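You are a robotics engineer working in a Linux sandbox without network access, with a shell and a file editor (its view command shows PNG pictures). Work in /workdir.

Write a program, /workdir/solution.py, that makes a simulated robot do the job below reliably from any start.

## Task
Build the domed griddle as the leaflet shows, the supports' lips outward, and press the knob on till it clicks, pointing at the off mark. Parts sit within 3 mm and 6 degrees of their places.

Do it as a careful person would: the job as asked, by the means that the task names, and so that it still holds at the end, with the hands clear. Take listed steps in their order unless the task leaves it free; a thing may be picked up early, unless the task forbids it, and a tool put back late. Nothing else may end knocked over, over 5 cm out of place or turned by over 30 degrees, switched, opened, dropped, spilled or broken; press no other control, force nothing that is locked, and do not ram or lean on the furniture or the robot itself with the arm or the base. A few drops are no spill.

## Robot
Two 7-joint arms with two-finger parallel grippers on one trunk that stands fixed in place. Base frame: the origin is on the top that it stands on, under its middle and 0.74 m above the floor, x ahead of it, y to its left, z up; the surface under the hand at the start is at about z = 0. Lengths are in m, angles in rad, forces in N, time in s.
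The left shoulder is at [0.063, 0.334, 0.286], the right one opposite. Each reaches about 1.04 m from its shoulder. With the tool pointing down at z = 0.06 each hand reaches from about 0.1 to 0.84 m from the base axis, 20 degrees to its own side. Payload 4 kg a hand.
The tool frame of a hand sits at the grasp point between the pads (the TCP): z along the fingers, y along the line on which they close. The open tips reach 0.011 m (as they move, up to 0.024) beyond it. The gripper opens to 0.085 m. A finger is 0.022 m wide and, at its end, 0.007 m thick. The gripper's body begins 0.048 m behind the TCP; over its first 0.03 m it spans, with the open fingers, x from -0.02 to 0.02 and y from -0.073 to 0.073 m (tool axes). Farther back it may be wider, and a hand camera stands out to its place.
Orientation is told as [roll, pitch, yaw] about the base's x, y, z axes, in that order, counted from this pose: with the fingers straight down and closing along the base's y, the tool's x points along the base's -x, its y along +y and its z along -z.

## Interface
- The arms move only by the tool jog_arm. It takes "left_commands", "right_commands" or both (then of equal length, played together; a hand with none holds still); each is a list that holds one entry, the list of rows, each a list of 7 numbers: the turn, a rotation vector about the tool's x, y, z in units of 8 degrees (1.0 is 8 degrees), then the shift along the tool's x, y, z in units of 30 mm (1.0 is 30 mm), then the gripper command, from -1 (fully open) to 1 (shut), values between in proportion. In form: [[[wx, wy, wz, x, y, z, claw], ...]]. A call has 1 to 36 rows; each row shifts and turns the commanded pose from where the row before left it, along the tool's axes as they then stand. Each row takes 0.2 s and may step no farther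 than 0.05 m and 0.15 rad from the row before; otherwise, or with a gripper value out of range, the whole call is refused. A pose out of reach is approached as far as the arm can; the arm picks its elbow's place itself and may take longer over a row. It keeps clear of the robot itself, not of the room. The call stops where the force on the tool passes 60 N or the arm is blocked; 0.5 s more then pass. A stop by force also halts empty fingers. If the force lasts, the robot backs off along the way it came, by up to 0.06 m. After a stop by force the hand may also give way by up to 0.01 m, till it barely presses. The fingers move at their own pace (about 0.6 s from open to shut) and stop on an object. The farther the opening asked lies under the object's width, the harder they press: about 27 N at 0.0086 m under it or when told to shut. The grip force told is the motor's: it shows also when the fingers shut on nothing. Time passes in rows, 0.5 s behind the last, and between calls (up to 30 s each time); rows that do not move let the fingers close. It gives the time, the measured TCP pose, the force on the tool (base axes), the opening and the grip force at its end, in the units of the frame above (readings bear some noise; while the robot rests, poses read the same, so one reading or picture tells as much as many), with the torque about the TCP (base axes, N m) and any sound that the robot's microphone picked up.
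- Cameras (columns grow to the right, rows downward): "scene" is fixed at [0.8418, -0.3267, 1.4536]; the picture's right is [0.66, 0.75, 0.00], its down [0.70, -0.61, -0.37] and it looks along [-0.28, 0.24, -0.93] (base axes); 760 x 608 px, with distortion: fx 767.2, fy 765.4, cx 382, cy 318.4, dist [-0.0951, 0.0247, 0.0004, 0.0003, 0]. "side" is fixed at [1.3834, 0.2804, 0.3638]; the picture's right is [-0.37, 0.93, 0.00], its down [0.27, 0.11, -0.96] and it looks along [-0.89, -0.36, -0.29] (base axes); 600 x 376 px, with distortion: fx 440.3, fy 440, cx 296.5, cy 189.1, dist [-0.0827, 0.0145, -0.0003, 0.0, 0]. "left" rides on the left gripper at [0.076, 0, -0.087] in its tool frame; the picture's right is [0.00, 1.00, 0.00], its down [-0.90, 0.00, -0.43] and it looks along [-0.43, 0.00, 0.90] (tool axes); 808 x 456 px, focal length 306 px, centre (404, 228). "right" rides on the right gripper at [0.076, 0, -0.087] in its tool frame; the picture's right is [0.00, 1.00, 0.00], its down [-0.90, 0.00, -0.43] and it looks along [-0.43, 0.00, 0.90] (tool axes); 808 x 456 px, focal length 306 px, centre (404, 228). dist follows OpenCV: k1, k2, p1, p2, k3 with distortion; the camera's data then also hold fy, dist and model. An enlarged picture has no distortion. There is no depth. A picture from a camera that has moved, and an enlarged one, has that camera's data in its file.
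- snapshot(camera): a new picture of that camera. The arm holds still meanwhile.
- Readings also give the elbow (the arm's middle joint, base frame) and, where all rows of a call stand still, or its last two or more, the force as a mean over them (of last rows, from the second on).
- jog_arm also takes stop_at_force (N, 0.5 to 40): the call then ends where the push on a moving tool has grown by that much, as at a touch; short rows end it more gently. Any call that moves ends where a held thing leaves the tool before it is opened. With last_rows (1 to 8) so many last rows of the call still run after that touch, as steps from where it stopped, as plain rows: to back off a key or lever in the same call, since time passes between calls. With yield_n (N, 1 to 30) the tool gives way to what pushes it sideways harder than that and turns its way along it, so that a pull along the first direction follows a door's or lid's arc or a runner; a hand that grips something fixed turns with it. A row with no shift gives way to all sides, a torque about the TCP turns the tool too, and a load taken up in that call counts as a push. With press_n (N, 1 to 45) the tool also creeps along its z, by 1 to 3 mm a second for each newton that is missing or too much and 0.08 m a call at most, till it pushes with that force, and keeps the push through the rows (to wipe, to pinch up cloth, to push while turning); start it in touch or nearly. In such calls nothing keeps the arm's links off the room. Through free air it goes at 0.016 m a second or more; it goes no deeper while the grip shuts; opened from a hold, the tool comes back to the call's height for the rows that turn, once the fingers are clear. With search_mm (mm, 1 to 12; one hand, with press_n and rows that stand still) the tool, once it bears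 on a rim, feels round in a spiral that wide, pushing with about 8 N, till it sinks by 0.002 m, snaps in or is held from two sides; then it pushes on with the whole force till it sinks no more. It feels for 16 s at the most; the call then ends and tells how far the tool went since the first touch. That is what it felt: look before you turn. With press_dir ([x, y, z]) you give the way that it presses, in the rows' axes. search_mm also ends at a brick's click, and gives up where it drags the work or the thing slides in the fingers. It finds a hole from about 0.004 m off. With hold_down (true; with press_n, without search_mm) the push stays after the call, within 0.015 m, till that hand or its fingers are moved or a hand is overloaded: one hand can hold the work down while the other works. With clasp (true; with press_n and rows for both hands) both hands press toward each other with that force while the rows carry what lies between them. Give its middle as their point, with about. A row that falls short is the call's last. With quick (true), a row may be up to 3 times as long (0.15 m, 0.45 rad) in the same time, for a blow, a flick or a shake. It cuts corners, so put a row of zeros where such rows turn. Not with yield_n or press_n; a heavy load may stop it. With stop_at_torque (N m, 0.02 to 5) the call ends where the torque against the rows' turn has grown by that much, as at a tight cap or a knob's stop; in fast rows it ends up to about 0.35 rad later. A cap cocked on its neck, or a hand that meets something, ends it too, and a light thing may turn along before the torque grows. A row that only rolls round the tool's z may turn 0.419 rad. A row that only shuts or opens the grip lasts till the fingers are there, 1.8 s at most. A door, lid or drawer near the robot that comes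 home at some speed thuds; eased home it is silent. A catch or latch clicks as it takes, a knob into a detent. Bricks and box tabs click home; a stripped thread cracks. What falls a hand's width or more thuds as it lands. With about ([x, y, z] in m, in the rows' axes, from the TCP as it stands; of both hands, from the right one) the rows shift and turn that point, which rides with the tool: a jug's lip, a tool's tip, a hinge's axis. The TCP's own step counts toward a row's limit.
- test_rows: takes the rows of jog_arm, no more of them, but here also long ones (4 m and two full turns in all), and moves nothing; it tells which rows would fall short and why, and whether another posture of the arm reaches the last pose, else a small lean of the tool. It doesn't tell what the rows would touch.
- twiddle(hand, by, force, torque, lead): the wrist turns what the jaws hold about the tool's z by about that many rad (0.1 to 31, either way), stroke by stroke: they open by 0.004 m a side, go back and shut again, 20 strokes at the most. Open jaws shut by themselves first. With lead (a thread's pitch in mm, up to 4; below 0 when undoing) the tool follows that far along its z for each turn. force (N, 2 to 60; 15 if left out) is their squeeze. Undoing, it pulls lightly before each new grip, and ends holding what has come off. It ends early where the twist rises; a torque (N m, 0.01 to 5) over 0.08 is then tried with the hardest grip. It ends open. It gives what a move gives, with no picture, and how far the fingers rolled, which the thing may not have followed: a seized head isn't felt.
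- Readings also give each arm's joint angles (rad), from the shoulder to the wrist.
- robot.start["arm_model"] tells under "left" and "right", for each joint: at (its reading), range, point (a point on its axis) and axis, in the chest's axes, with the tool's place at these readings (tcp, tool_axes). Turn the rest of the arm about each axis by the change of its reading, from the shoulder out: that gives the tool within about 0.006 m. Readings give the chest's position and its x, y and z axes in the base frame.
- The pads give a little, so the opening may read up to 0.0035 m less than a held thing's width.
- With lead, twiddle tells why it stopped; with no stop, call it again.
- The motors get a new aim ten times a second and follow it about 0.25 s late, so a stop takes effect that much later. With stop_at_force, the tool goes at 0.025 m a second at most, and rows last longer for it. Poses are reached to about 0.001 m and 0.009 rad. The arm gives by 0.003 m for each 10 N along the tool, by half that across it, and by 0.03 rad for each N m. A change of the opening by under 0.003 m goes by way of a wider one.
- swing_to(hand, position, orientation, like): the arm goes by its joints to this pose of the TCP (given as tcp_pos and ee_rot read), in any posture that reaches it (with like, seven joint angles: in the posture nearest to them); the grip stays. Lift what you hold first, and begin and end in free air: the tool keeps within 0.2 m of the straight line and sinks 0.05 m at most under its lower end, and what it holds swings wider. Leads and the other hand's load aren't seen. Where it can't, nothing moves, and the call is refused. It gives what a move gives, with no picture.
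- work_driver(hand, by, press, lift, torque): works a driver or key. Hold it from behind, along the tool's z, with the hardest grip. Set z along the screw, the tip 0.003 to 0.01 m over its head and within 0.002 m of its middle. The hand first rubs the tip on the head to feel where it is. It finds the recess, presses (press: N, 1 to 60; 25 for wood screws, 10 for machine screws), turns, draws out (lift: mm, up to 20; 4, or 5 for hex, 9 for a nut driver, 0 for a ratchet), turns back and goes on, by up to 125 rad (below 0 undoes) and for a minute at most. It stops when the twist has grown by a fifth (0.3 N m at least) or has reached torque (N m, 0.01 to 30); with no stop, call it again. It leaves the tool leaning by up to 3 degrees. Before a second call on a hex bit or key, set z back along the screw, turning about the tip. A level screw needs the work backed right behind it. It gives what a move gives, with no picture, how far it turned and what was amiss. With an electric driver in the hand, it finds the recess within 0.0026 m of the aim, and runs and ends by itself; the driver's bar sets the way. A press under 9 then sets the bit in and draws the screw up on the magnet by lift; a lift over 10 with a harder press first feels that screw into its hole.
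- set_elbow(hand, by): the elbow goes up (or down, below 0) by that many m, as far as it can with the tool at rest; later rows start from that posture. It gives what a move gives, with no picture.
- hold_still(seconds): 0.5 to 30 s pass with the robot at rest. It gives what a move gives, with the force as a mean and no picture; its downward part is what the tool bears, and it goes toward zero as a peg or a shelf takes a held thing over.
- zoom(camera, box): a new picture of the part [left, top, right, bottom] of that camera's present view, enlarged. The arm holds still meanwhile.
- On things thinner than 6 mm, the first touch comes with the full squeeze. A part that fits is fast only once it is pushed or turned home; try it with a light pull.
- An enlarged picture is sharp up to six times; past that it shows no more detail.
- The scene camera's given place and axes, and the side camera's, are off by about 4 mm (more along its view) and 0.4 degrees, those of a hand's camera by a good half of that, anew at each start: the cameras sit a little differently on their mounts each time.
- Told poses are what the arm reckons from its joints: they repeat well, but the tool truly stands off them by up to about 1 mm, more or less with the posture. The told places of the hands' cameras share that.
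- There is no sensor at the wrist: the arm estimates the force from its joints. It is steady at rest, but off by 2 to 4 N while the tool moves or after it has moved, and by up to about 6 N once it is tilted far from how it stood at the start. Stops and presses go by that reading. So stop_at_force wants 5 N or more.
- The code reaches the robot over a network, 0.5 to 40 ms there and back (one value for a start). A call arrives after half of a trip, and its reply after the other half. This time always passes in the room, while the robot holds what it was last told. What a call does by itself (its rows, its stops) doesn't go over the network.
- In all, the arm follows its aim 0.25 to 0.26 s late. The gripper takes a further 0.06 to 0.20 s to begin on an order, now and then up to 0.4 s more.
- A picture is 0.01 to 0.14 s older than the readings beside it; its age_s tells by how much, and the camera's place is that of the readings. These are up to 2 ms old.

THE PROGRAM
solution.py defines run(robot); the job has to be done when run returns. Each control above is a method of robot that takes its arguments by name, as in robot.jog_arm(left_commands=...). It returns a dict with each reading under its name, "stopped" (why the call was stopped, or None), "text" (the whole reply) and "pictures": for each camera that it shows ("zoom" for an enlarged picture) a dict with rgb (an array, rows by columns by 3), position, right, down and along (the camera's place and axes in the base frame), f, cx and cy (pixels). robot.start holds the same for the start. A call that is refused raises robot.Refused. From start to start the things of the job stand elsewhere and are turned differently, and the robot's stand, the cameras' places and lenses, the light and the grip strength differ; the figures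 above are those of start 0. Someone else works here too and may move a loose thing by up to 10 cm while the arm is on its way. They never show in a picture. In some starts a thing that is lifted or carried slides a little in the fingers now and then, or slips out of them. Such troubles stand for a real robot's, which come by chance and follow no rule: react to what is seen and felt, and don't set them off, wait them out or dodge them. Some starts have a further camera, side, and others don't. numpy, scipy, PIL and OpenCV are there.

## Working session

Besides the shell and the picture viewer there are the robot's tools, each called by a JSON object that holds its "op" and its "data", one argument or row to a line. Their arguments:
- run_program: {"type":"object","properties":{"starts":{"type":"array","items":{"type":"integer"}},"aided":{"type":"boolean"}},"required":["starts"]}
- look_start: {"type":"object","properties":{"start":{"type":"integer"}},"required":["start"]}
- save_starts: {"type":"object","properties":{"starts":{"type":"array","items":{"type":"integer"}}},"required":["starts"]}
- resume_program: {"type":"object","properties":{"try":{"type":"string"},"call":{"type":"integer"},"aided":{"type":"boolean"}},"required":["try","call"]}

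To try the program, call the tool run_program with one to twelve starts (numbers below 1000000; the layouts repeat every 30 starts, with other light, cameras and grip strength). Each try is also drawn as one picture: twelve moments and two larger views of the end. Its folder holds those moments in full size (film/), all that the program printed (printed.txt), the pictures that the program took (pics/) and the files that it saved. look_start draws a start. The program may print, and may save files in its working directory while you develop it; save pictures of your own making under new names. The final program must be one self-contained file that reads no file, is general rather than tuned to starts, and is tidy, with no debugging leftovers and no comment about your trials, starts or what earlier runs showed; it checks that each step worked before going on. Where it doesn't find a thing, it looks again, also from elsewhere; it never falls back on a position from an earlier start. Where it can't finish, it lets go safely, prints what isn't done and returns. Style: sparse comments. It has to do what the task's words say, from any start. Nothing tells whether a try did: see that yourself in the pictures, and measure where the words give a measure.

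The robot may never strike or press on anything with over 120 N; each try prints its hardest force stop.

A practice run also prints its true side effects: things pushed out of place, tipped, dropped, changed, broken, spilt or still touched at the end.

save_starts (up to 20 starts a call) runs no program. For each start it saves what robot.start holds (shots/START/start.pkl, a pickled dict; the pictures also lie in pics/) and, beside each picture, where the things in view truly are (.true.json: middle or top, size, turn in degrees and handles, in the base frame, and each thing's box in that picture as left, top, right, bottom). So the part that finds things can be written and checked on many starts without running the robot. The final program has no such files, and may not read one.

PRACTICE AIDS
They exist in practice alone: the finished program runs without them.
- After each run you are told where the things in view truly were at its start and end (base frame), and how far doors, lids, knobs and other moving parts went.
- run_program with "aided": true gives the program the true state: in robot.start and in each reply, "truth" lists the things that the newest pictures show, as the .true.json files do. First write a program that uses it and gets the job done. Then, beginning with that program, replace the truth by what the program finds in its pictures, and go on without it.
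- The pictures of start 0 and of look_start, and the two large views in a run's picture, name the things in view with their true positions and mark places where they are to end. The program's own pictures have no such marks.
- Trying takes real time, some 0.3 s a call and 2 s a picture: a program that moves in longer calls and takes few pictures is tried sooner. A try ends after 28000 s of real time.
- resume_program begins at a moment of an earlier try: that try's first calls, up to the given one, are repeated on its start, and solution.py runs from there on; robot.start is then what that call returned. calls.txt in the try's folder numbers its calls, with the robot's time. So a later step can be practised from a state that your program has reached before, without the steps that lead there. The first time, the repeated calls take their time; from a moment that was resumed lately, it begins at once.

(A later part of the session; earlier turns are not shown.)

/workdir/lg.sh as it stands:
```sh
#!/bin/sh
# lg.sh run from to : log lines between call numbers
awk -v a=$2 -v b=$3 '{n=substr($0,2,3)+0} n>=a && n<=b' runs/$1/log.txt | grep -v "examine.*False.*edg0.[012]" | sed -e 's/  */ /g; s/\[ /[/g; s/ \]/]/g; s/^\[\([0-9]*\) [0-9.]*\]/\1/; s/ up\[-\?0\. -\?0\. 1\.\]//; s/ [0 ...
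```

```bash
cd /workdir && ./lg.sh 026_start81 82 107 190; echo; ./lg.sh 026_start74 152 166 170; echo;  ./lg.sh 026_start75 114 126 170;  echo; ./lg.sh 026_start81 203 215 170
```

```text
82 rack fit [220.8 -191.1 0.] yaw0.1 share0.39
82 examine support True col0.91 edg0.53 [261.7 -289.6 -0.] yaw30.3 ERR[0.7 -0.5 -0.2] dyaw5.3 tilt0
82 examine support True col0.82 edg0.64 [187.7 -294.2 -0.] yaw-46.4 ERR[-0.3 -1.2 -0.2] dyaw1.6 tilt0
83 examine support True col0.84 edg0.73 [220. -185.8 5.1] yaw0.2 ERR[-0.1 -0.9 -0.1] dyaw0.2 tilt0
83 plan_move support left goal[523.5 97.1 40.9] yaw115.9 c1.9 w0.0132 lean0
83 > take
84 . jog_a 1 l[240.3 -178.8 141.1] F[-0.8 0.5 0.2] g0.026 
85 . swing 0 l[220. -186.1 114.2] F[-1.2 -0.1 0.] g0.026 dq0.00 
86 examine support True col0.44 edg0.41 [245.3 -186.5 27.] yaw-2.4 up[-1. 0. -0.] ERR[-0.5 -1.1 -4.1] dyaw-2.4 tilt0
86 plan_move support left goal[663.3 2.4 41.] yaw-4.1 c6.1 w0.0132 lean50
87 . jog_a 1 l[220. -186. 114.9] F[-1.1 -0.1 -0.1] g0.026 
88 . swing 0 r[560.2 -192.3 532.] F[1.6 -1.1 -0.2] g0.066 dq0.06 
88 route left 2
89 . swing 0 l[256.4 -109.8 144.6] F[-1.8 1.8 1.2] g0.0264 dq0.01 
90 . swing 0 l[183. -185.7 115.1] F[-0.8 2.5 -0.5] g0.0264 dq0.03 
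91 examine support True col0.63 edg0.45 [212.1 -185.2 16.] yaw179.6 ERR[-7.9 -0.2 10.8] dyaw179.6 tilt0
91 plan_move support left goal[523.5 97.1 40.9] yaw115.9 c2.0 w0.0132 lean10
92 . jog_a 1 l[183.5 -185.5 115.1] F[-1. 2.3 0.1] g0.0264 
92 route left 2
93 . swing 0 l[349.5 -19.3 115.1] F[-0.5 0.6 0.8] g0.0264 dq0.02 
94 . swing 0 l[217. -185.5 114.6] F[-0.5 0.9 0.7] g0.0264 dq0.01 
95 examine support True col0.87 edg0.79 [219.7 -185.7 5.] yaw1.1 ERR[-0.2 -0.7 -0.1] dyaw1.1 tilt0
95 plan_move support left goal[523.5 97.1 40.9] yaw115.9 c2.0 w0.0132 lean10
95 ! take the support doesn't show clearly
95 ! fit_part the support doesn't show clearly
95 > fit_part support
95 plan_move support left goal[523.5 97.1 40.9] yaw115.9 c2.0 w0.0218 lean0
95 > study support
96 . swing 0 r[586.9 -184.9 747.7] F[1.5 -1.2 -1.6] g0.066 dq0.06 
97 . swing 0 l[294.1 -278. 140.5] F[-0.4 0.4 -0.2] g0.0264 dq0.02 
98 rack fit [220. -189.2 0.] yaw0.1 share0.41
98 examine support True col0.77 edg0.62 [219.4 -185.8 5.] yaw-0.2 ERR[-0.6 -0.9 -0.1] dyaw-0.2 tilt0
98 examine support True col0.58 edg0.68 [186.3 -293.9 -0.] yaw-48.0 ERR[-1.8 -0.9 -0.2] dyaw-0.0 tilt0
99 examine support True col0.87 edg0.74 [261.2 -289.6 -0.] yaw25.3 ERR[0.2 -0.5 -0.2] dyaw0.3 tilt0
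99 plan_move support left goal[523.5 97.1 40.9] yaw115.9 c2.0 w0.0218 lean0
99 > take
100 . jog_a 1 l[293.8 -278. 140.9] F[-0.5 -0.1 -0.3] g0.0352 
100 route left 2
101 . swing 0 l[197.2 -319.9 141.4] F[1.1 0.4 -0.5] g0.0352 dq0.03 
102 . swing 0 l[260.8 -289.9 115.] F[-1.3 0.5 0.7] g0.0352 dq0.01 
103 examine support True col0.90 edg0.87 [260.8 -289. -0.] yaw25.6 ERR[-0.2 0. -0.2] dyaw0.6 tilt0
104 . jog_a 1 l[261.7 -288.6 114.6] F[-1.3 0.4 1.2] g0.0352 
105 . jog_a 15 stop_=7 l[261.5 -288.6 47.1] F[-0.4 0.3 1.2] g0.0352 
106 . jog_a 1 l[261.6 -288.5 47.2] F[-0.7 0.2 1.5] g0.022 
107 . jog_a 6 l[261.4 -288.8 115.] F[-0.4 0.4 -1.1] g0.0 STOP in row 6 (left hand): the held thing left the tool 
107 ! take the support slipped out of the fingers
107 ! fit_part the support slipped out of the fingers

153 in_hand support change 0.5mm 0.2deg ERR[-0.5 -0.7 0.2] dyaw0.7 tilt1
153 measure_base [468.9 13.6 0.6] yaw-17.2 ERR[0.8 1.8 3.1] dyaw-0.2 tilt0 share0.64
154 . jog_a 3 l[507.8 139.8 99.5] F[-0.7 -0.9 1.9] g0.0139 
154 settle [0.1 0.4 0.1] [-0.22 0.13 -0.14]
155 . jog_a 12 stop_=7 l[508. 139.7 95.3] F[-0.6 -0.6 3.] g0.0139 STOP in row 5 (left hand): touch 
156 . jog_a 6 press=12 l[508.2 139.8 95.3] F[-2.3 0.1 10.8] g0.0139 
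157 . jog_a 2 l[507.8 139.8 103.] F[-1.1 -1.1 0.4] g0.0139 
157 lower False [0.1 0.4 18.6]
158 . jog_a 2 l[507.5 139.7 106.9] F[-0.6 -1.5 0.4] g0.0139 
160 in_hand support change 0.1mm 0.1deg ERR[-0.1 -1.1 -0.3] dyaw0.7 tilt1
160 measure_base [468.9 13.5 0.6] yaw-17.2 ERR[0.8 1.6 3.1] dyaw-0.2 tilt0 share0.64
161 . jog_a 3 l[507.1 139.4 99.] F[-1.5 -1.5 1.5] g0.0139 
162 . jog_a 3 l[508.2 139.3 99.7] F[-1.1 -1.8 0.7] g0.0139 
162 settle [0.4 0.1 0.4] [-0.01 -0.32 -0.09]
163 . jog_a 12 stop_=7 l[508.1 139.3 95.5] F[-1. -1.6 2.9] g0.0139 STOP in row 5 (left hand): touch 
164 . jog_a 6 press=12 searc=3 l[507.2 136.3 84.2] F[-1.5 -0.9 2.7] g0.0139 STOP in row 6 (left hand): it sank and bears again, or is held from two sides the left tool we
164 lower True [-0.6 -2.9 -0.1]
165 . jog_a 1 l[507.2 136.3 84.2] F[-0.4 -0.7 1.7] g0.024 
166 . jog_a 6 l[510.8 149.3 149.1] F[-0.7 -2.6 0.3] g0.024 

114 . jog_a 3 l[487.2 228.1 105.5] F[-0.8 -0.5 -1.5] g0.014 
115 . jog_a 3 l[487.3 228.4 105.1] F[-0.3 -0.5 -2.2] g0.014 
115 settle [0. -0.4 -0.] [-0.33 -0.1 -0.2]
116 . jog_a 12 stop_=7 l[486.4 228.2 97.6] F[-1.1 -0.7 1.] g0.014 STOP in row 7 (left hand): touch 
117 . jog_a 6 press=12 l[486.2 228.1 97.3] F[-6.1 0. 10.9] g0.014 
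118 . jog_a 2 l[487.3 227.9 108.3] F[-0.2 -0.5 -2.3] g0.014 
118 lower False [0. -0.9 18.2]
119 . jog_a 2 l[487.4 229.5 112.8] F[-0.3 0. -2.6] g0.014 
121 in_hand support change 0.7mm 0.3deg ERR[-0.4 -0.3 -0.9] dyaw0.5 tilt1
121 measure_base [367.7 217.1 -0.2] yaw-84.4 ERR[0.7 1. 2.3] dyaw-0.4 tilt0 share0.86
122 . jog_a 3 l[486.8 229.3 103.8] F[-0.6 -0.6 -0.6] g0.014 
123 . jog_a 3 l[486.6 228.4 104.7] F[-0.2 -0.2 -1.3] g0.014 
123 settle [-0.2 -0.2 0.3] [-0.03 -0.2 -0.08]
124 . jog_a 12 stop_=7 l[485.5 228.3 97.1] F[0.1 0. -0.2] g0.014 STOP in row 6 (left hand): touch 
125 . jog_a 6 press=12 searc=3 l[485.5 228.6 88.6] F[-2.2 0.9 1.5] g0.014 STOP in row 6 (left hand): it sank and bears again, or is held from two sides the left tool went
125 lower True [-1.3 0. -0.8]
126 . jog_a 1 l[485.5 228.6 88.5] F[-1.4 -0.2 0.6] g0.0242 

203 . jog_a 3 l[663.9 25. 92.6] F[-0.3 -1.5 0.3] g0.022 
204 . jog_a 3 l[665. 24.4 92.9] F[0.7 -0.4 -0.8] g0.022 
204 settle [-0. -0.4 0.3] [-0.19 -0.07 0.09]
205 . jog_a 12 stop_=7 l[665.3 25.4 85.9] F[-0.5 -0.4 0.2] g0.022 STOP in row 8 (left hand): touch 
206 . jog_a 6 press=12 l[665.5 25.5 85.7] F[-5. 4. 11.6] g0.022 
207 . jog_a 2 l[664.6 24.7 92.8] F[-0.7 -0.6 -1.3] g0.022 
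207 lower False [-0.4 -0.1 15.2]
208 . jog_a 2 l[665.4 24.2 100.8] F[0.9 -0.9 -1.4] g0.022 
210 in_hand support change 0.9mm 0.1deg ERR[0.7 0.8 0.9] dyaw-0.6 tilt0
210 measure_base [543.6 10.7 0.2] yaw-94.4 ERR[-0.4 -1.3 2.7] dyaw-0.4 tilt0 share0.84
211 . jog_a 3 l[665.4 23.3 92.3] F[0.6 -0.5 0.7] g0.022 
212 . jog_a 3 l[664.7 23.3 91.7] F[2.1 -0.9 0.3] g0.022 
213 . jog_a 3 l[665.3 24.7 92.1] F[1.4 -1.5 -0.5] g0.022 
213 settle [0.4 0.8 0.1] [-0.05 -0.12 0.09]
214 . jog_a 12 stop_=7 l[665.5 25.1 86.2] F[0. 0.1 1.1] g0.022 STOP in row 7 (left hand): touch 
215 . jog_a 6 press=12 searc=3 l[664.7 25.8 77.2] F[1.8 -0.5 1.] g0.022 STOP in row 6 (left hand): it sank and bears again, or is held from two sides the left tool went s
215 lower True [-0.2 1.9 0.2]
```

```bash
cd /workdir && ls && wc -l src/*.py && cat build.sh && cat src/m_job.py
```

```text
alltruth.txt
build.sh
byc.py
dev.py
devhook.py
drops.py
e1.py
ed.py
endcheck.py
exp.py
fake.py
fix.npy
geo.pkl
geo.py
geo2.py
geo3.py
harness.py
held.py
lg.sh
lib0.py
mont.py
pics
reg.py
regshow.py
replay.py
runs
shots
slips.py
solution.py
src
start0
stats.py
t.py
t1.py
t10.py
t2.py
t3.py
t4.py
t5.py
t6.py
t7.py
t8.py
t9.py
v
   122 src/a_head.py
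    61 src/b_shapes.py
   116 src/c_models.py
   165 src/d_view.py
   249 src/e_find.py
   107 src/f_arm.py
   200 src/g_room.py
   151 src/h_grips.py
    92 src/i_dome.py
   149 src/j_rig.py
    65 src/k_worker.py
   276 src/l_finder.py
   360 src/m_job.py
  2113 total
#!/bin/sh
cd /workdir; cat src/*.py > solution.py
[ "$1" = dev ] && cat devhook.py >> solution.py
python3 -m py_compile solution.py && rm -rf __pycache__
# ---------------------------------------------------------------- the job

# How far above its seat a part is still clear of it.
ENTRY = {"body": 0.029, "ring": 0.009, "cap": 0.008, "support": 0.011, "knob": 0.014}


class Job(Finder):
    """Fits the parts in the leaflet's order."""

    def places(self, kind):
        """Where a part of that kind may go on the base, as pairs of a seat and a pose."""
        return [(seat, T) for seat in self.room.free_seats(kind) for T in turns_of(kind, seat)]

    def plan_part(self, thing, hands=HANDS):
        """A move straight to a seat; a knob has to show its pointer for that."""
        if thing.kind == "knob" and thing.pose[2, 2] < 0.9:
            return None
        return plan_move(self.room, thing, [self.room.one("base").pose @ T for _, T in self.places(thing.kind)], hands)

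    def plan_detour(self, thing, hands=HANDS):
        return plan_aside(self.room, thing, hands)

    def choose(self, kind):
        """Plans the next move: a part to its seat if possible, else that part or a neighbour to an open spot."""
        room, things = self.room, sorted(self.search(kind), key=lambda thing: len(thing.trail))
        for thing in (thing for thing in things if thing in room.things):
            plan = self.plan_part(thing)
            hands = [plan.hand] if plan and not thing.trail else HANDS
            self.study(thing, hands)
            for seat in room.free_seats(kind):
                if kind != "knob" and fills(thing, room.one("base").pose @ seat):
                    thing.seat = seat
                    return None, None
            plan = self.plan_part(thing, hands) or self.plan_part(thing)
            if plan:
                return plan, self.plan_part
        for thing in (thing for thing in things if thing in room.things):
            near = [t for t in room.loose(*PAINT) if distance_between(t, thing) < 0.13]
            for mover in sorted(near, key=lambda t: distance_between(t, thing) + 0.05 * len(t.trail)):
                plan = self.plan_detour(mover)
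                if plan:
                    return plan, self.plan_detour
        for thing in room.loose(kind):
            thing.studied = False
            self.forget(thing)
        raise Trouble(f"no grip suits the {kind}")

    def take(self, plan, replan):
        """Picks a part up, after a last look at it; returns the plan that it was done by."""
        rig, room, thing = self.rig, self.room, plan.thing
        for tolerance in (1, 1.5, 2.5):
            hand, before = plan.hand, thing.pose
            rig.fingers({hand: plan.opening})
            self.go(hand, plan.start)
            if not self.examine(thing, [rig.zoom(hand, thing.middle, 0.045)], 0.012):
                raise Trouble(f"the {thing.kind} isn't where it was")
            if thing.kind in ROUND or thing.kind == "knob" and thing.pose[2, 2] < 0.9:
                thing.pose = thing.pose @ frame(yaw=yaw_of(inv(thing.pose) @ before))
            distance, angle = apart(before, thing.pose)
            if distance < 0.004 * tolerance and angle < 0.2 * tolerance:
                break
            plan = replan(thing, [hand])
            if plan is None:
                raise Trouble(f"no grip suits the {thing.kind}")
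        else:
            raise Trouble(f"the {thing.kind} doesn't show clearly")
        tool = thing.pose @ plan.tool
        near, far = backed_off(tool, 0.115)
        met = rig.move(hand, far) or rig.move(hand, near, tool, stride=0.005, stop_at_force=7)
        if not met:
            rig.fingers({hand: 0})
        if met or abs(rig.gap(hand) - plan.width + 0.001) > 0.003:
            rig.arms[hand].shunned.append(plan.start)
            raise Trouble("the hand met something" if met else f"the {thing.kind} isn't gripped")
        rig.held[hand] = Plan(thing=thing, grip=inv(plan.tool))
        room.things.remove(thing)
        if rig.move(hand, near, far, stride=0.015):
            raise Trouble("the lift was stopped")
        return plan

    def in_hand(self, hand, view):
        """Finds how the part sits in the fingers now; returns by how much that has changed."""
        load = self.rig.held[hand]
        kind, shape, before = load.thing.kind, load.thing.shape, load.grip
        down, view.blockers = unit(view.tool[2, :3] * [-1, 0, -1]), []
        pivot = frame(apply(before, GRIPS[kind][2] * Z), np.c_[np.cross(Y, down), Y, down])
        disclike, marked = kind in ("body", *ROUND), kind in ("body", "knob")
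        spread = (0.001, 0.0005, 0.004, 0.01, 0.1 if disclike else 0.03, 0.02, 0.2 if marked else 1e-4)
        matcher = Matcher(kind, view, apply(view.tool @ before, shape.middle), 0)

        def fit(guess, trust):
            def grip(x):
                return pivot @ nudge(x) @ inv(pivot) @ guess @ frame(yaw=x[6])

            x, share = fit_edges(shape, [view], lambda y: [view.tool @ grip(y)], spread, COARSE[1:])
            score, colour, _ = matcher.slide(view.tool @ grip(x), 0)
            return Sighting(score=trust * score, colour=colour, edges=share, pose=grip(x))

        # Only the wide parts show enough of themselves to tell a swing in the fingers from a slide.
        swings = corners((-0.006, 0, 0.006), (-0.006, 0, 0.006), (-0.3, 0, 0.3)) if disclike else ()
        fits = [fit(before, 1), fit(before @ frame(yaw=PI), 0.87)]
        fits += [fit(shifted(before, depth * down), 0.95) for depth in np.arange(-0.009, 0.025, 0.003)]
        fits += [fit(pivot @ nudge([x, 0, z, 0, pitch, 0]) @ inv(pivot) @ before, 0.87) for x, z, pitch in swings]
        if not any(fits):
            raise Trouble(f"the {kind} doesn't show in the fingers")
        load.grip = max(filter(None, fits), key=lambda seen: seen.score).pose
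        return apart(before, load.grip)

    def bring(self, hand, goals):
        """Brings the held part over the handiest of the goals, and returns its index."""
        rig, load = self.rig, self.rig.held[hand]
        tools, skip = np.array(goals) @ inv(load.grip), beneath(self.room, load.thing)
        for _ in range(3):
            cost, start = approaches(self.room, hand, tools, rig.gap(hand) + 0.008, 0.15, skip)
            if np.isfinite(cost).any() and self.reach(hand, start[cost.argmin()]):
                return cost.argmin()
        raise Trouble(f"the {load.thing.kind} can't be put there with this grip")

    def withdraw(self, hands):
        tools = {hand: self.rig.tool(hand) for hand in hands}
        self.rig.move_together({hand: backed_off(T, max(0.14, T[2, 3] + 0.065)) for hand, T in tools.items()}, 0.015)

    def release(self):
        """Lets go of the load where it is."""
        rig, loads = self.rig, self.rig.loads()
        hand, load = next(iter(loads.items()))
        load.thing.pose, rig.held = rig.tool(hand) @ load.grip, dict.fromkeys(HANDS)
        self.room.things.append(load.thing)
        rig.fingers({hand: rig.gap(hand) + (0.01 if load.thing.kind in PAINT else 0.016) for hand in loads})
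        self.withdraw(loads)

    def ease_down(self):
        """Lowers the load straight down till it bears, and lets go."""
        rig, loads = self.rig, self.rig.loads()
        hand, load = next(iter(loads.items()))
        height = apply(rig.tool(hand) @ load.grip, load.thing.shape.vertices)[:, 2].min()
        rig.move_together({hand: [raised(rig.tool(hand), -height - 0.012)] for hand in loads}, 0.004, stop_at_force=6)
        self.release()

    def set_down(self, hand, goals):
        tool = goals[self.bring(hand, goals)] @ inv(self.rig.held[hand].grip)
        self.rig.move(hand, raised(tool, 0.03), stride=0.02)
        self.ease_down()

    def insert(self, hand):
        """Puts the held part on its seat, lets go and looks at it."""
        rig, base, load = self.rig, self.room.one("base"), self.rig.held[hand]
        thing, entry, places = load.thing, ENTRY[load.thing.kind], self.places(load.thing.kind)
        seat, misses = None, 0
        for _ in range(6):
            if seat is None:
                seat, place = places[self.bring(hand, [base.pose @ T for _, T in places])]
                before = base.pose
                self.measure_base([rig.snapshot(hand)])
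                if apart(before, base.pose)[0] > 0.01:
                    seat = None
                    continue
            rig.move(hand, raised(base.pose @ place, entry + 0.012) @ inv(load.grip), stride=0.02, rest=1)
            both = np.array([apply(rig.tool(hand) @ load.grip, thing.shape.middle), apply(base.pose @ seat, entry * Z)])
            views, before = [rig.snapshot(hand), rig.zoom(hand, both, 0.035)], base.pose
            distance, angle = self.in_hand(hand, views[1])
            self.measure_base(views, FINE)
            if distance > 0.006 or angle > 0.15 or apart(before, base.pose)[0] > 0.01:
                self.withdraw([hand])
                seat = None
            elif self.lower(hand, base.pose @ place @ inv(load.grip), misses):
                rig.heard = ""
                self.release()
                if "pop" in rig.heard:
                    raise Trouble(f"the {thing.kind} came off again")
                thing.seat = seat
                if not self.sits(thing, hand):
                    self.check(thing)
                return
            else:
                misses += 1
        raise Trouble(f"the {thing.kind} doesn't go in")

    def lower(self, hand, tool, misses):
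        """Lowers the held part till it bears; tells whether it went home, and if not lifts it again."""
        rig, kind = self.rig, self.rig.held[hand].thing.kind
        rig.settle(hand, raised(tool, ENTRY[kind] + 0.004))
        rig.heard = ""
        touched = rig.move(hand, raised(tool, -0.008), stride=0.002, stop_at_force=7)

        def home():
            if kind == "knob":
                return "snap" in rig.heard or "click" in rig.heard
            return touched and rig.tool(hand)[2, 3] < tool[2, 3] + min(0.0035 + 0.001 * misses, 0.6 * ENTRY[kind])

        if touched and not home():
            rig.press(hand, 12, **({"search_mm": 3} if misses else {}))
        if home():
            return True
        rig.move(hand, raised(rig.tool(hand), tool[2, 3] + ENTRY[kind] + 0.012 - rig.tool(hand)[2, 3]), stride=0.01)
        return False

    def fit_part(self, kind):
        plan, replan = self.choose(kind)
        if plan:
            plan.thing.trail.append(plan.thing.middle)
            plan = self.take(plan, replan)
            if replan == self.plan_part:
                self.insert(plan.hand)
            else:
                self.set_down(plan.hand, [plan.goal])

    def inspect(self):
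        """Makes sure that all is still in place before the dome covers it."""
        room = self.room
        hand = self.visit(apply(room.one("base").pose, PLATE * Z), 0.25)
        self.measure_base([self.rig.snapshot(hand)])
        shown = [t for t in room.things if t.seat is not None and t.kind in ("cap", "support", "knob")]
        for thing in [thing for thing in shown if not self.sits(thing, hand)]:
            self.check(thing)

    def take_dome(self, plan):
        """Grips the dome as planned, after a last look at it."""
        rig, room, dome = self.rig, self.room, self.room.one("dome")
        rig.fingers({hand: way.opening for hand, way in plan.grips.items()})
        (first, way), *rest = plan.grips.items()
        self.go(first, *way.track[:1 if rest else None:2])
        for hand, way in rest:
            if not self.travel(hand, way.track[0]):
                self.go(hand, way.track[0])
                if not self.travel(first, plan.grips[first].track[0]):
                    raise Trouble("the arms are in each other's way")
        before = dome.pose
        self.measure_dome([rig.snapshot(hand) for hand in plan.grips])
        if apart(before, dome.pose)[0] > 0.012:
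            raise Trouble("the dome has moved")
        tools = {hand: dome.pose @ way.tool for hand, way in plan.grips.items()}
        ways = {hand: backed_off(tool, dome.pose[2, 3] + 0.12) for hand, tool in tools.items()}
        if (rig.move_together({hand: ways[hand][1:] for hand in ways}) or
                rig.move_together({hand: (ways[hand][0], tools[hand]) for hand in ways}, 0.005, 2, stop_at_force=7)):
            raise Trouble("a hand met something")
        rig.fingers(dict.fromkeys(tools, 0))
        if any(abs(rig.gap(hand) - way.width + 0.001) > 0.004 for hand, way in plan.grips.items()):
            raise Trouble("the dome isn't gripped")
        room.things.remove(dome)
        for hand in tools:
            rig.held[hand] = Plan(thing=dome, grip=inv(rig.aims[hand]) @ dome.pose)

    def carry(self, *poses, stride=0.02, rest=0, **options):
        """Takes the held dome through the poses."""
        rig, loads = self.rig, self.rig.loads()
        poses = [next(rig.aims[hand] @ load.grip for hand, load in loads.items()), *poses]

        def paths(*steps):
            path = sum((line(A, B, *steps) for A, B in zip(poses, poses[1:])), [])
            return {hand: [T @ inv(load.grip) for T in path + path[-1:] * rest] for hand, load in loads.items()}

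        if not rig.reaches(paths(0.04, 0.15)):
            for hand in loads:
                rig.arms[hand].shunned.append(rig.joints(hand))
            raise Trouble("the arms can't carry the dome that way")
        return rig.jog(paths(stride, 0.06), **options)

    def seat_dome(self, place):
        """Lines the held dome up with its place on the base, lowers it onto the supports and checks it."""
        rig, base, dome = self.rig, self.room.one("base"), self.rig.held["left"].thing
        for _ in range(2):
            views, dome.pose = [rig.snapshot(hand) for hand in HANDS], rig.tool("left") @ rig.held["left"].grip
            self.measure_base(views)
            T, share = fit_round(dome.shape, dome.pose, self.behind(views, dome), HELD, 0.006)
            if share < 0.3:
                raise Trouble("the dome doesn't show in the fingers")
            for hand in HANDS:
                rig.held[hand].grip = inv(rig.aims[hand]) @ T
            self.carry(raised(base.pose @ place, 0.016), stride=0.01, rest=2)
        self.carry(raised(base.pose @ place, -0.005), stride=0.002, stop_at_force=6)
        self.release()
        if not self.dome_sits([rig.snapshot(hand) for hand in HANDS]):
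            raise Trouble("the dome may not sit right")

    def dome_sits(self, views):
        base, dome = self.room.one("base"), self.room.one("dome")
        self.measure_base(views)
        dome.pose, share = fit_round(dome.shape, dome.pose, self.behind(views, dome), HELD, 0.006)
        if share > 0.3 and fills(dome, base.pose @ SEATS["dome"][0]):
            dome.seat = SEATS["dome"][0]
        return dome.seat is not None

    def fit_dome(self):
        room, base, (dome,) = self.room, self.room.one("base"), self.search("dome")
        on_base = np.linalg.norm((dome.middle - base.middle)[:2]) < 0.15
        if not on_base:
            self.inspect()
        views = [self.rig.snapshot(self.visit(dome.middle, 0.3))]
        if on_base and self.dome_sits(views):
            return
        self.measure_dome(views)
        goals = [base.pose @ T for _, T in self.places("dome")]
        plan = plan_carry(room, dome, dome.pose, goals) or plan_drag(room, dome, goals)
        if plan is None:
            raise Trouble("the dome is out of reach")
        self.take_dome(plan)
        if self.carry(*plan.path, rest=2):
            raise Trouble("the dome met something")
        if len(plan.grips) == 2:
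            self.seat_dome(inv(base.pose) @ plan.goal)
        else:
            self.carry(plan.goal, rest=1)
            self.release()

    def recover(self):
        """Puts down what is held, and takes the hands up and away from things."""
        rig, room = self.rig, self.room
        for hand, load in rig.loads().items():
            if load.thing.kind in PAINT:
                if rig.tool(hand)[2, 3] < 0.13:
                    self.withdraw([hand])
                load.thing.pose = rig.tool(hand) @ load.grip
                rolls = 0 * X, np.degrees(turn_vector(load.thing.pose[:3, :3]))
                self.attempt(self.set_down, hand, [T for roll in rolls for T in resting_places(room, load.thing, roll)])
        if rig.loads():
            self.ease_down()
        for hand in HANDS:
            if rig.claws[hand] == 1:
                rig.fingers({hand: rig.gap(hand) + 0.012})
            if rig.tool(hand)[2, 3] < 0.14 and room.travel_leeway(hand, rig.joints(hand)[None])[0] < 0.85:
                self.withdraw([hand])

    def attempt(self, step, *arguments):
        """Runs a step; tells whether it went without trouble."""
        try:
            step(*arguments)
        except (Trouble, LookupError, ValueError, cv2.error) as trouble:
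            print(f"Trouble: {trouble}")
            if isinstance(trouble, Slip):
                self.plan_search(trouble.place)
            return False
        return True

    def advance(self, kind):
        self.recover()
        for hand in HANDS:
            if hand not in self.rig.fixes:
                self.calibrate(hand)
        if kind == "dome":
            self.fit_dome()
        else:
            self.fit_part(kind)

    def undone(self):
        return [kind for kind in SEATS if self.room.free_seats(kind)]

    def build(self):
        self.survey()
        troubles = 0
        for _ in range(70):
            if self.undone() and troubles < 30:
                troubles += not self.attempt(self.advance, self.undone()[0])
        if not self.attempt(self.recover) and self.rig.loads():
            self.attempt(self.ease_down)
        print("Not done: " + ", ".join(self.undone()) if self.undone() else "The griddle is built.")


def run(robot):
    Job(robot).build()
```

```bash
cd /workdir && cat src/l_finder.py
```

```text
# ---------------------------------------------------------------- keeping track of things

# How many there are of each kind, and the score from which a sighting counts; big things come first.
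WANTED = {"base": (1, 0.4), "dome": (1, 0.25), "leaflet": (1, 0.4), "rack": (1, 0.35), "ring": (1, 0.45),
          "support": (3, 0.3), "cap": (1, 0.42), "body": (1, 0.48), "knob": (1, 0.5)}


def fills(thing, place):
    """Whether a part is in the place, not counting turns that make no difference."""
    T = inv(place) @ thing.pose
    idle = yaw_of(T) - (0 if thing.kind in ROUND else wrap(yaw_of(T), PI if thing.kind == "dome" else 2 * PI))
    distance, angle = apart(frame(yaw=idle), T)
    return distance < 0.0025 and angle < 0.085


def distance_between(one, another):
    return np.linalg.norm(one.middle - another.middle)


class Finder(Mover):
    """Keeps what is known of the room up to date."""

    def __init__(self, robot):
        super().__init__(robot)
        self.refuted, self.unseen, self.focus, self.searches = [], [], None, 0

    def behind(self, views, thing):
        """The views, told what may hide the thing."""
        carried = [(load.thing.shape, self.rig.tool(hand) @ load.grip) for hand, load in self.rig.loads().items()
                   if load.thing is not thing]
        near = [(t.shape, t.pose) for t in self.room.things if t is not thing and not t.rough
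                and distance_between(t, thing) < t.shape.radius + thing.shape.radius + 0.06]
        for view in views:
            view.blockers = carried + near
        return views

    def missing(self, kind):
        return WANTED[kind][0] - len(self.room.all(kind))

    def candidates(self, kind, views, count):
        """The likeliest places on the table for one more thing of that kind."""
        room = self.room
        taken = [t.middle for t in room.things if t.kind in PAINT] + [p for k, p in self.refuted if k == kind]

        def allowed(points, _):
            free = room.inland(points) > 0
            for middle in taken if kind in PAINT else ():
                free &= np.linalg.norm(points - middle * [1, 1, 0], axis=-1) > 0.028
            return free

        views = [copy.copy(view) for view in views]
        covers = [t for t in room.things if t.kind not in (*PAINT, "rack") or t.seat is not None]
        if kind == "dome" and not room.free_seats("knob"):
            covers = room.all("leaflet") + room.all("trunk")
        for view in views:
            view.clear = view.draw(view.clear.copy(), [apply(t.pose, s) for t in covers for s in t.shape.solids], 0)
        return scan(kind, views, room.table[:2, 3], 0.72, 0.004 if kind in PAINT else 0.006, allowed, count)

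    def spot(self, views):
        """Adds the missing things that the views show."""
        for kind, (_, sure) in WANTED.items():
            for score, T in self.candidates(kind, views, self.missing(kind)) if self.missing(kind) else ():
                if score > sure:
                    thing = Thing(kind, T)
                    if kind not in PAINT:
                        thing.pose = fit_pose(thing.shape, T, self.behind(views, thing), LEVEL, ROUGH)[0]
                    self.room.things.append(thing)

    def survey(self):
        rig, room = self.rig, self.room
        views = [rig.view(camera, rig.state["pictures"][camera]) for camera in ("scene", *HANDS)]
        room.table = scan("table", views, (0.35, 0), 0.5, 0.012)[0][1]
        self.spot(views)
        room.set_walls()

    def plan_search(self, focus):
        """Takes every place on the table and on the base as not yet looked at; those near the focus come first."""
        room = self.room
        places = apply(room.table, patch((-0.58, 0.58), (-0.405, 0.405), 0.012, (30, 21)))
        places = places[np.min([t.distance(places) for t in room.things if t.kind not in PAINT], 0) > 0.012]
        tops = [apply(base.pose, patch((-0.08, 0.08), (-0.1, 0.1), PLATE + 0.045, (4, 5))) for base in room.all("base")]
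        self.unseen, self.focus, self.refuted = np.vstack([places, *tops]), focus * [1, 1, 0], []

    def forget(self, thing):
        """Drops a thing that isn't where it was thought to be."""
        self.room.things.remove(thing)
        if thing.studied or not len(self.unseen):
            self.plan_search(thing.middle)
        if not thing.studied:
            self.refuted.append((thing.kind, thing.middle))

    def in_sight(self, view, points):
        view.blockers = [(thing.shape, thing.pose) for thing in self.room.things]
        return view.unblocked(points) & view.holds(view.project(points), 25)

    def comb(self, kind, hand, view, places):
        """Takes a closer look at the likeliest places in a hand's view, on the table and on the base."""
        poses = [T for score, T in self.candidates(kind, [view], 4) if score > 0.1 and view.scale(T[:3, 3]) > 550]
        poses += [frame((x, y, PLATE)) for x, y, z in places if z > PLATE]
        taken = [t.middle for t in self.room.things if t.kind in PAINT] + [p for k, p in self.refuted if k == kind]
        sightings = sorted((self.examine(Thing(kind, T), [view], 0.03) for T in poses), key=lambda seen: -seen.score)
        things = [Thing(kind, seen.pose) for seen in sightings if seen.edges > 0.2]
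        for thing in [t for t in things if all(np.linalg.norm(t.middle - place) > 0.012 for place in taken)][:2]:
            views = [self.rig.zoom(hand, thing.middle, 0.055)]
            if self.examine(thing, views, 0.02) or self.examine(thing, views, 0.02, LEANING):
                if all(np.linalg.norm(thing.middle - place) > 0.012 for place in taken):
                    return self.room.things.append(thing)

    def look_further(self, kind, overview):
        """Looks from close by at the next place, rather at one that is hidden in the overview."""
        places = self.unseen
        point = places[np.argmin(np.linalg.norm(places - self.focus, axis=1) + 0.1 * self.in_sight(overview, places))]
        done = np.linalg.norm(places - point, axis=1) < 0.045
        self.unseen = places[~done]
        if any(len(self.room.lookouts(hand, point, 0.28)[0]) for hand in HANDS):
            hand = self.visit(point, 0.28)
            view = self.rig.snapshot(hand)
            done |= self.in_sight(view, places) & (np.linalg.norm(places - view.eye, axis=1) < 0.42)
            self.unseen = places[~done]
            if kind in PAINT:
                self.comb(kind, hand, view, places[done])
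            self.spot([view])

    def search(self, kind):
        """Looks from place to place till all things of that kind are known; returns the loose ones."""
        if self.missing(kind) and not len(self.unseen) and self.searches < 3:
            self.plan_search(self.room.table[:3, 3])
            self.searches += 1
        while self.missing(kind) and len(self.unseen):
            overview = self.rig.snapshot("scene")
            self.spot([overview])
            if self.missing(kind):
                self.look_further(kind, overview)
        if not self.room.loose(kind):
            raise Trouble(f"the {kind} is nowhere to be seen")
        return self.room.loose(kind)

    def move_base(self, T):
        base = self.room.one("base")
        for thing in self.room.things:
            if thing.seat is not None:
                thing.pose = T @ inv(base.pose) @ thing.pose
        base.pose = T

    def calibrate(self, hand):
        """Finds how the hand's camera sits on its mount, from three views of the base."""
        rig, (base,), views = self.rig, self.search("base"), []
        for offset in circle(0.04, PLATE, 3):
            self.visit(apply(base.pose, offset), 0.27, [hand], views)
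            views += self.behind([rig.snapshot(hand)], base)
        self.move_base(scan("base", views, base.middle, 0.13, 0.004)[0][1])

        def poses(x):
            T = base.pose @ frame((*x[6:8], 0), yaw=x[8])
            return [view.told @ inv(nudge(x[:6])) @ inv(view.told) @ T for view in views]

        spread = [0.003] * 3 + [0.005] * 3 + [0.005, 0.005, 0.05]
        x, share = fit_edges(base.shape, self.behind(views, base), poses, spread, (0.008,) + COARSE)
        if share < 0.35:
            raise Trouble("the base doesn't show clearly")
        rig.fixes[hand] = nudge(x[:6])
        self.move_base(base.pose @ frame((*x[6:8], 0), yaw=x[8]))

    def measure_base(self, views, reaches=COARSE):
        base = self.room.one("base")
        T, share = fit_pose(base.shape, base.pose, self.behind(views, base), LEVEL, reaches)
        if share < 0.35:
            T = scan("base", [views[0], self.rig.snapshot("scene")], base.middle, 0.13, 0.004)[0][1]
            T, share = fit_round(base.shape, T, views, LEVEL, 0.01)
            if share < 0.35:
                raise Trouble("the base doesn't show clearly")
        self.move_base(T)

    def measure_dome(self, views):
        dome = self.room.one("dome")
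        spread = LEVEL if dome.pose[2, 3] < 0.003 else LEANING
        T, share = fit_round(dome.shape, dome.pose, self.behind(views, dome), spread, 0.012)
        if share < 0.5:
            flat = fit_round(dome.shape, scan("dome", views, dome.middle, 0.14, 0.004)[0][1], views, LEVEL, 0.012)
            leaning = fit_round(dome.shape, leaning_dome(views, dome.pose, self.room.random), views, LEANING, 0.008)
            T, share = max((T, share), flat, (leaning[0], leaning[1] - 0.1), key=lambda fit: fit[1])
        if share < 0.35:
            self.forget(dome)
            raise Trouble("the dome isn't where it was")
        dome.pose, dome.studied = T, True

    def examine(self, thing, views, within, spread=RESTING):
        """Finds how a loose part lies, near where it is thought to be."""
        room, kind, (x, y, z) = self.room, thing.kind, thing.middle
        holes = [room.one("base").pose @ seat for seat in room.free_seats(kind)]
        if kind == "support":
            holes += [rack.pose @ T for rack in room.all("rack") for T in RACK_HOLES]
        holes = [T for T in holes if np.linalg.norm(T[:2, 3] - (x, y)) < within + 0.015]
        solid = [t for t in room.things if t.kind in ("base", "dome", "rack", "leaflet") or t.seat is not None]
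        levels = [PLATE * (z > PLATE - 0.004)]
        levels += [t.top for t in solid if t.kind in ("rack", "body", *ROUND) and t.distance([x, y, t.top]) < 0.01][-1:]
        rolls = ROLLS[kind] + (LEANS[kind == "support"] if spread is LEANING else ())
        poses = [T for level in levels for roll in rolls
                 for T in rests(kind, (x, y, level), roll, 15 if kind == "support" or roll[0] % 180 else 360)]
        poses += [T @ frame(yaw=yaw) for T in holes for yaw in (0, PI)]
        twins = [t.middle for t in room.all(kind) if t is not thing and not t.rough]
        bore = min(thing.shape.half[0] + 0.003, 0.022)

        def intrusion(T):
            points = apply(T, thing.shape.points[::5])
            if any(np.linalg.norm(apply(T, thing.shape.middle) - twin) < 0.01 for twin in twins):
                return np.inf
            depths = -np.min([t.distance(points) + 0.008 * (t.kind == "leaflet") for t in solid], 0)
            for hole in holes:
                depths[np.linalg.norm((points - hole[:3, 3])[:, :2], axis=1) < bore] = 0
            return max(depths.max(), -points[:, 2].min(), -room.inland(points.mean(0)))

        seen = identify(kind, self.behind(views, thing), poses + [thing.pose], within, spread, intrusion)
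        if seen:
            thing.pose, thing.rough = seen.pose, False
        return seen

    def look_round(self, thing, view):
        """Brings what stands near the thing up to date."""
        room = self.room
        for fixture in room.loose("rack", "leaflet"):
            views = self.behind([view], fixture)
            if fixture.distance(thing.middle) < 0.15 and len(edge_samples(fixture.shape, fixture.pose, view)[0]) > 90:
                T, share = fit_round(fixture.shape, fixture.pose, views, LEVEL, 0.008)
                fixture.pose = T if share > 0.4 else fixture.pose
        for near in room.loose(*PAINT):
            if near is not thing and distance_between(near, thing) < 0.13:
                seen = self.examine(near, [view], 0.025)
                if not seen and seen.colour < 0.3 and view.unblocked(near.middle + near.shape.radius * BALL).all():
                    room.things.remove(near)
                    self.plan_search(near.middle)
        self.spot([view])

    def study(self, thing, hands=HANDS):
        """Looks at a loose part and its neighbours from close by; from two sides if it may lean on something."""
        rig = self.rig
        if not any(len(self.room.lookouts(hand, thing.middle, 0.22)[0]) for hand in HANDS):
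            self.forget(thing)
            raise Trouble(f"the {thing.kind} is out of reach")
        hand = self.visit(thing.middle, 0.22, hands)
        self.look_round(thing, rig.snapshot(hand))
        views = [rig.zoom(hand, thing.middle, 0.06)]
        seen = self.examine(thing, views, 0.028)
        if not seen or seen.edges < (0.65 if thing.trail else 0.5):
            views.append(rig.zoom(self.visit(thing.middle, 0.22, HANDS, views), thing.middle, 0.06))
            level = self.examine(thing, views, 0.028)
            leaning = self.examine(thing, views, 0.028, LEANING)
            if level and (leaning.edges < level.edges + 0.1 or leaning.score < level.score):
                thing.pose = level.pose
            elif not (level or leaning or seen or self.examine(thing, views[1:], 0.028)):
                self.forget(thing)
                raise Trouble(f"the {thing.kind} isn't where it was")
        thing.studied = True

    def sits(self, thing, hand):
        """Whether the hand's camera shows the part on its seat."""
        place = self.room.one("base").pose @ thing.seat
        views = self.behind([self.rig.zoom(hand, apply(place, thing.shape.middle), 0.045)], thing)
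        seen = identify(thing.kind, views, [place, place @ frame(yaw=PI)], 0.004, SEATED)
        if seen:
            thing.pose = seen.pose
        return bool(seen) and fills(thing, place)

    def check(self, thing):
        """Takes a closer look, from two sides if need be, at a part that may not sit right."""
        views = []
        for _ in range(2):
            hand = self.visit(thing.middle, 0.2, HANDS, views)
            views = [self.rig.snapshot(hand)]
            self.measure_base(views)
            if self.sits(thing, hand):
                return
        thing.seat = None
        raise Trouble(f"the {thing.kind} doesn't sit right")
```

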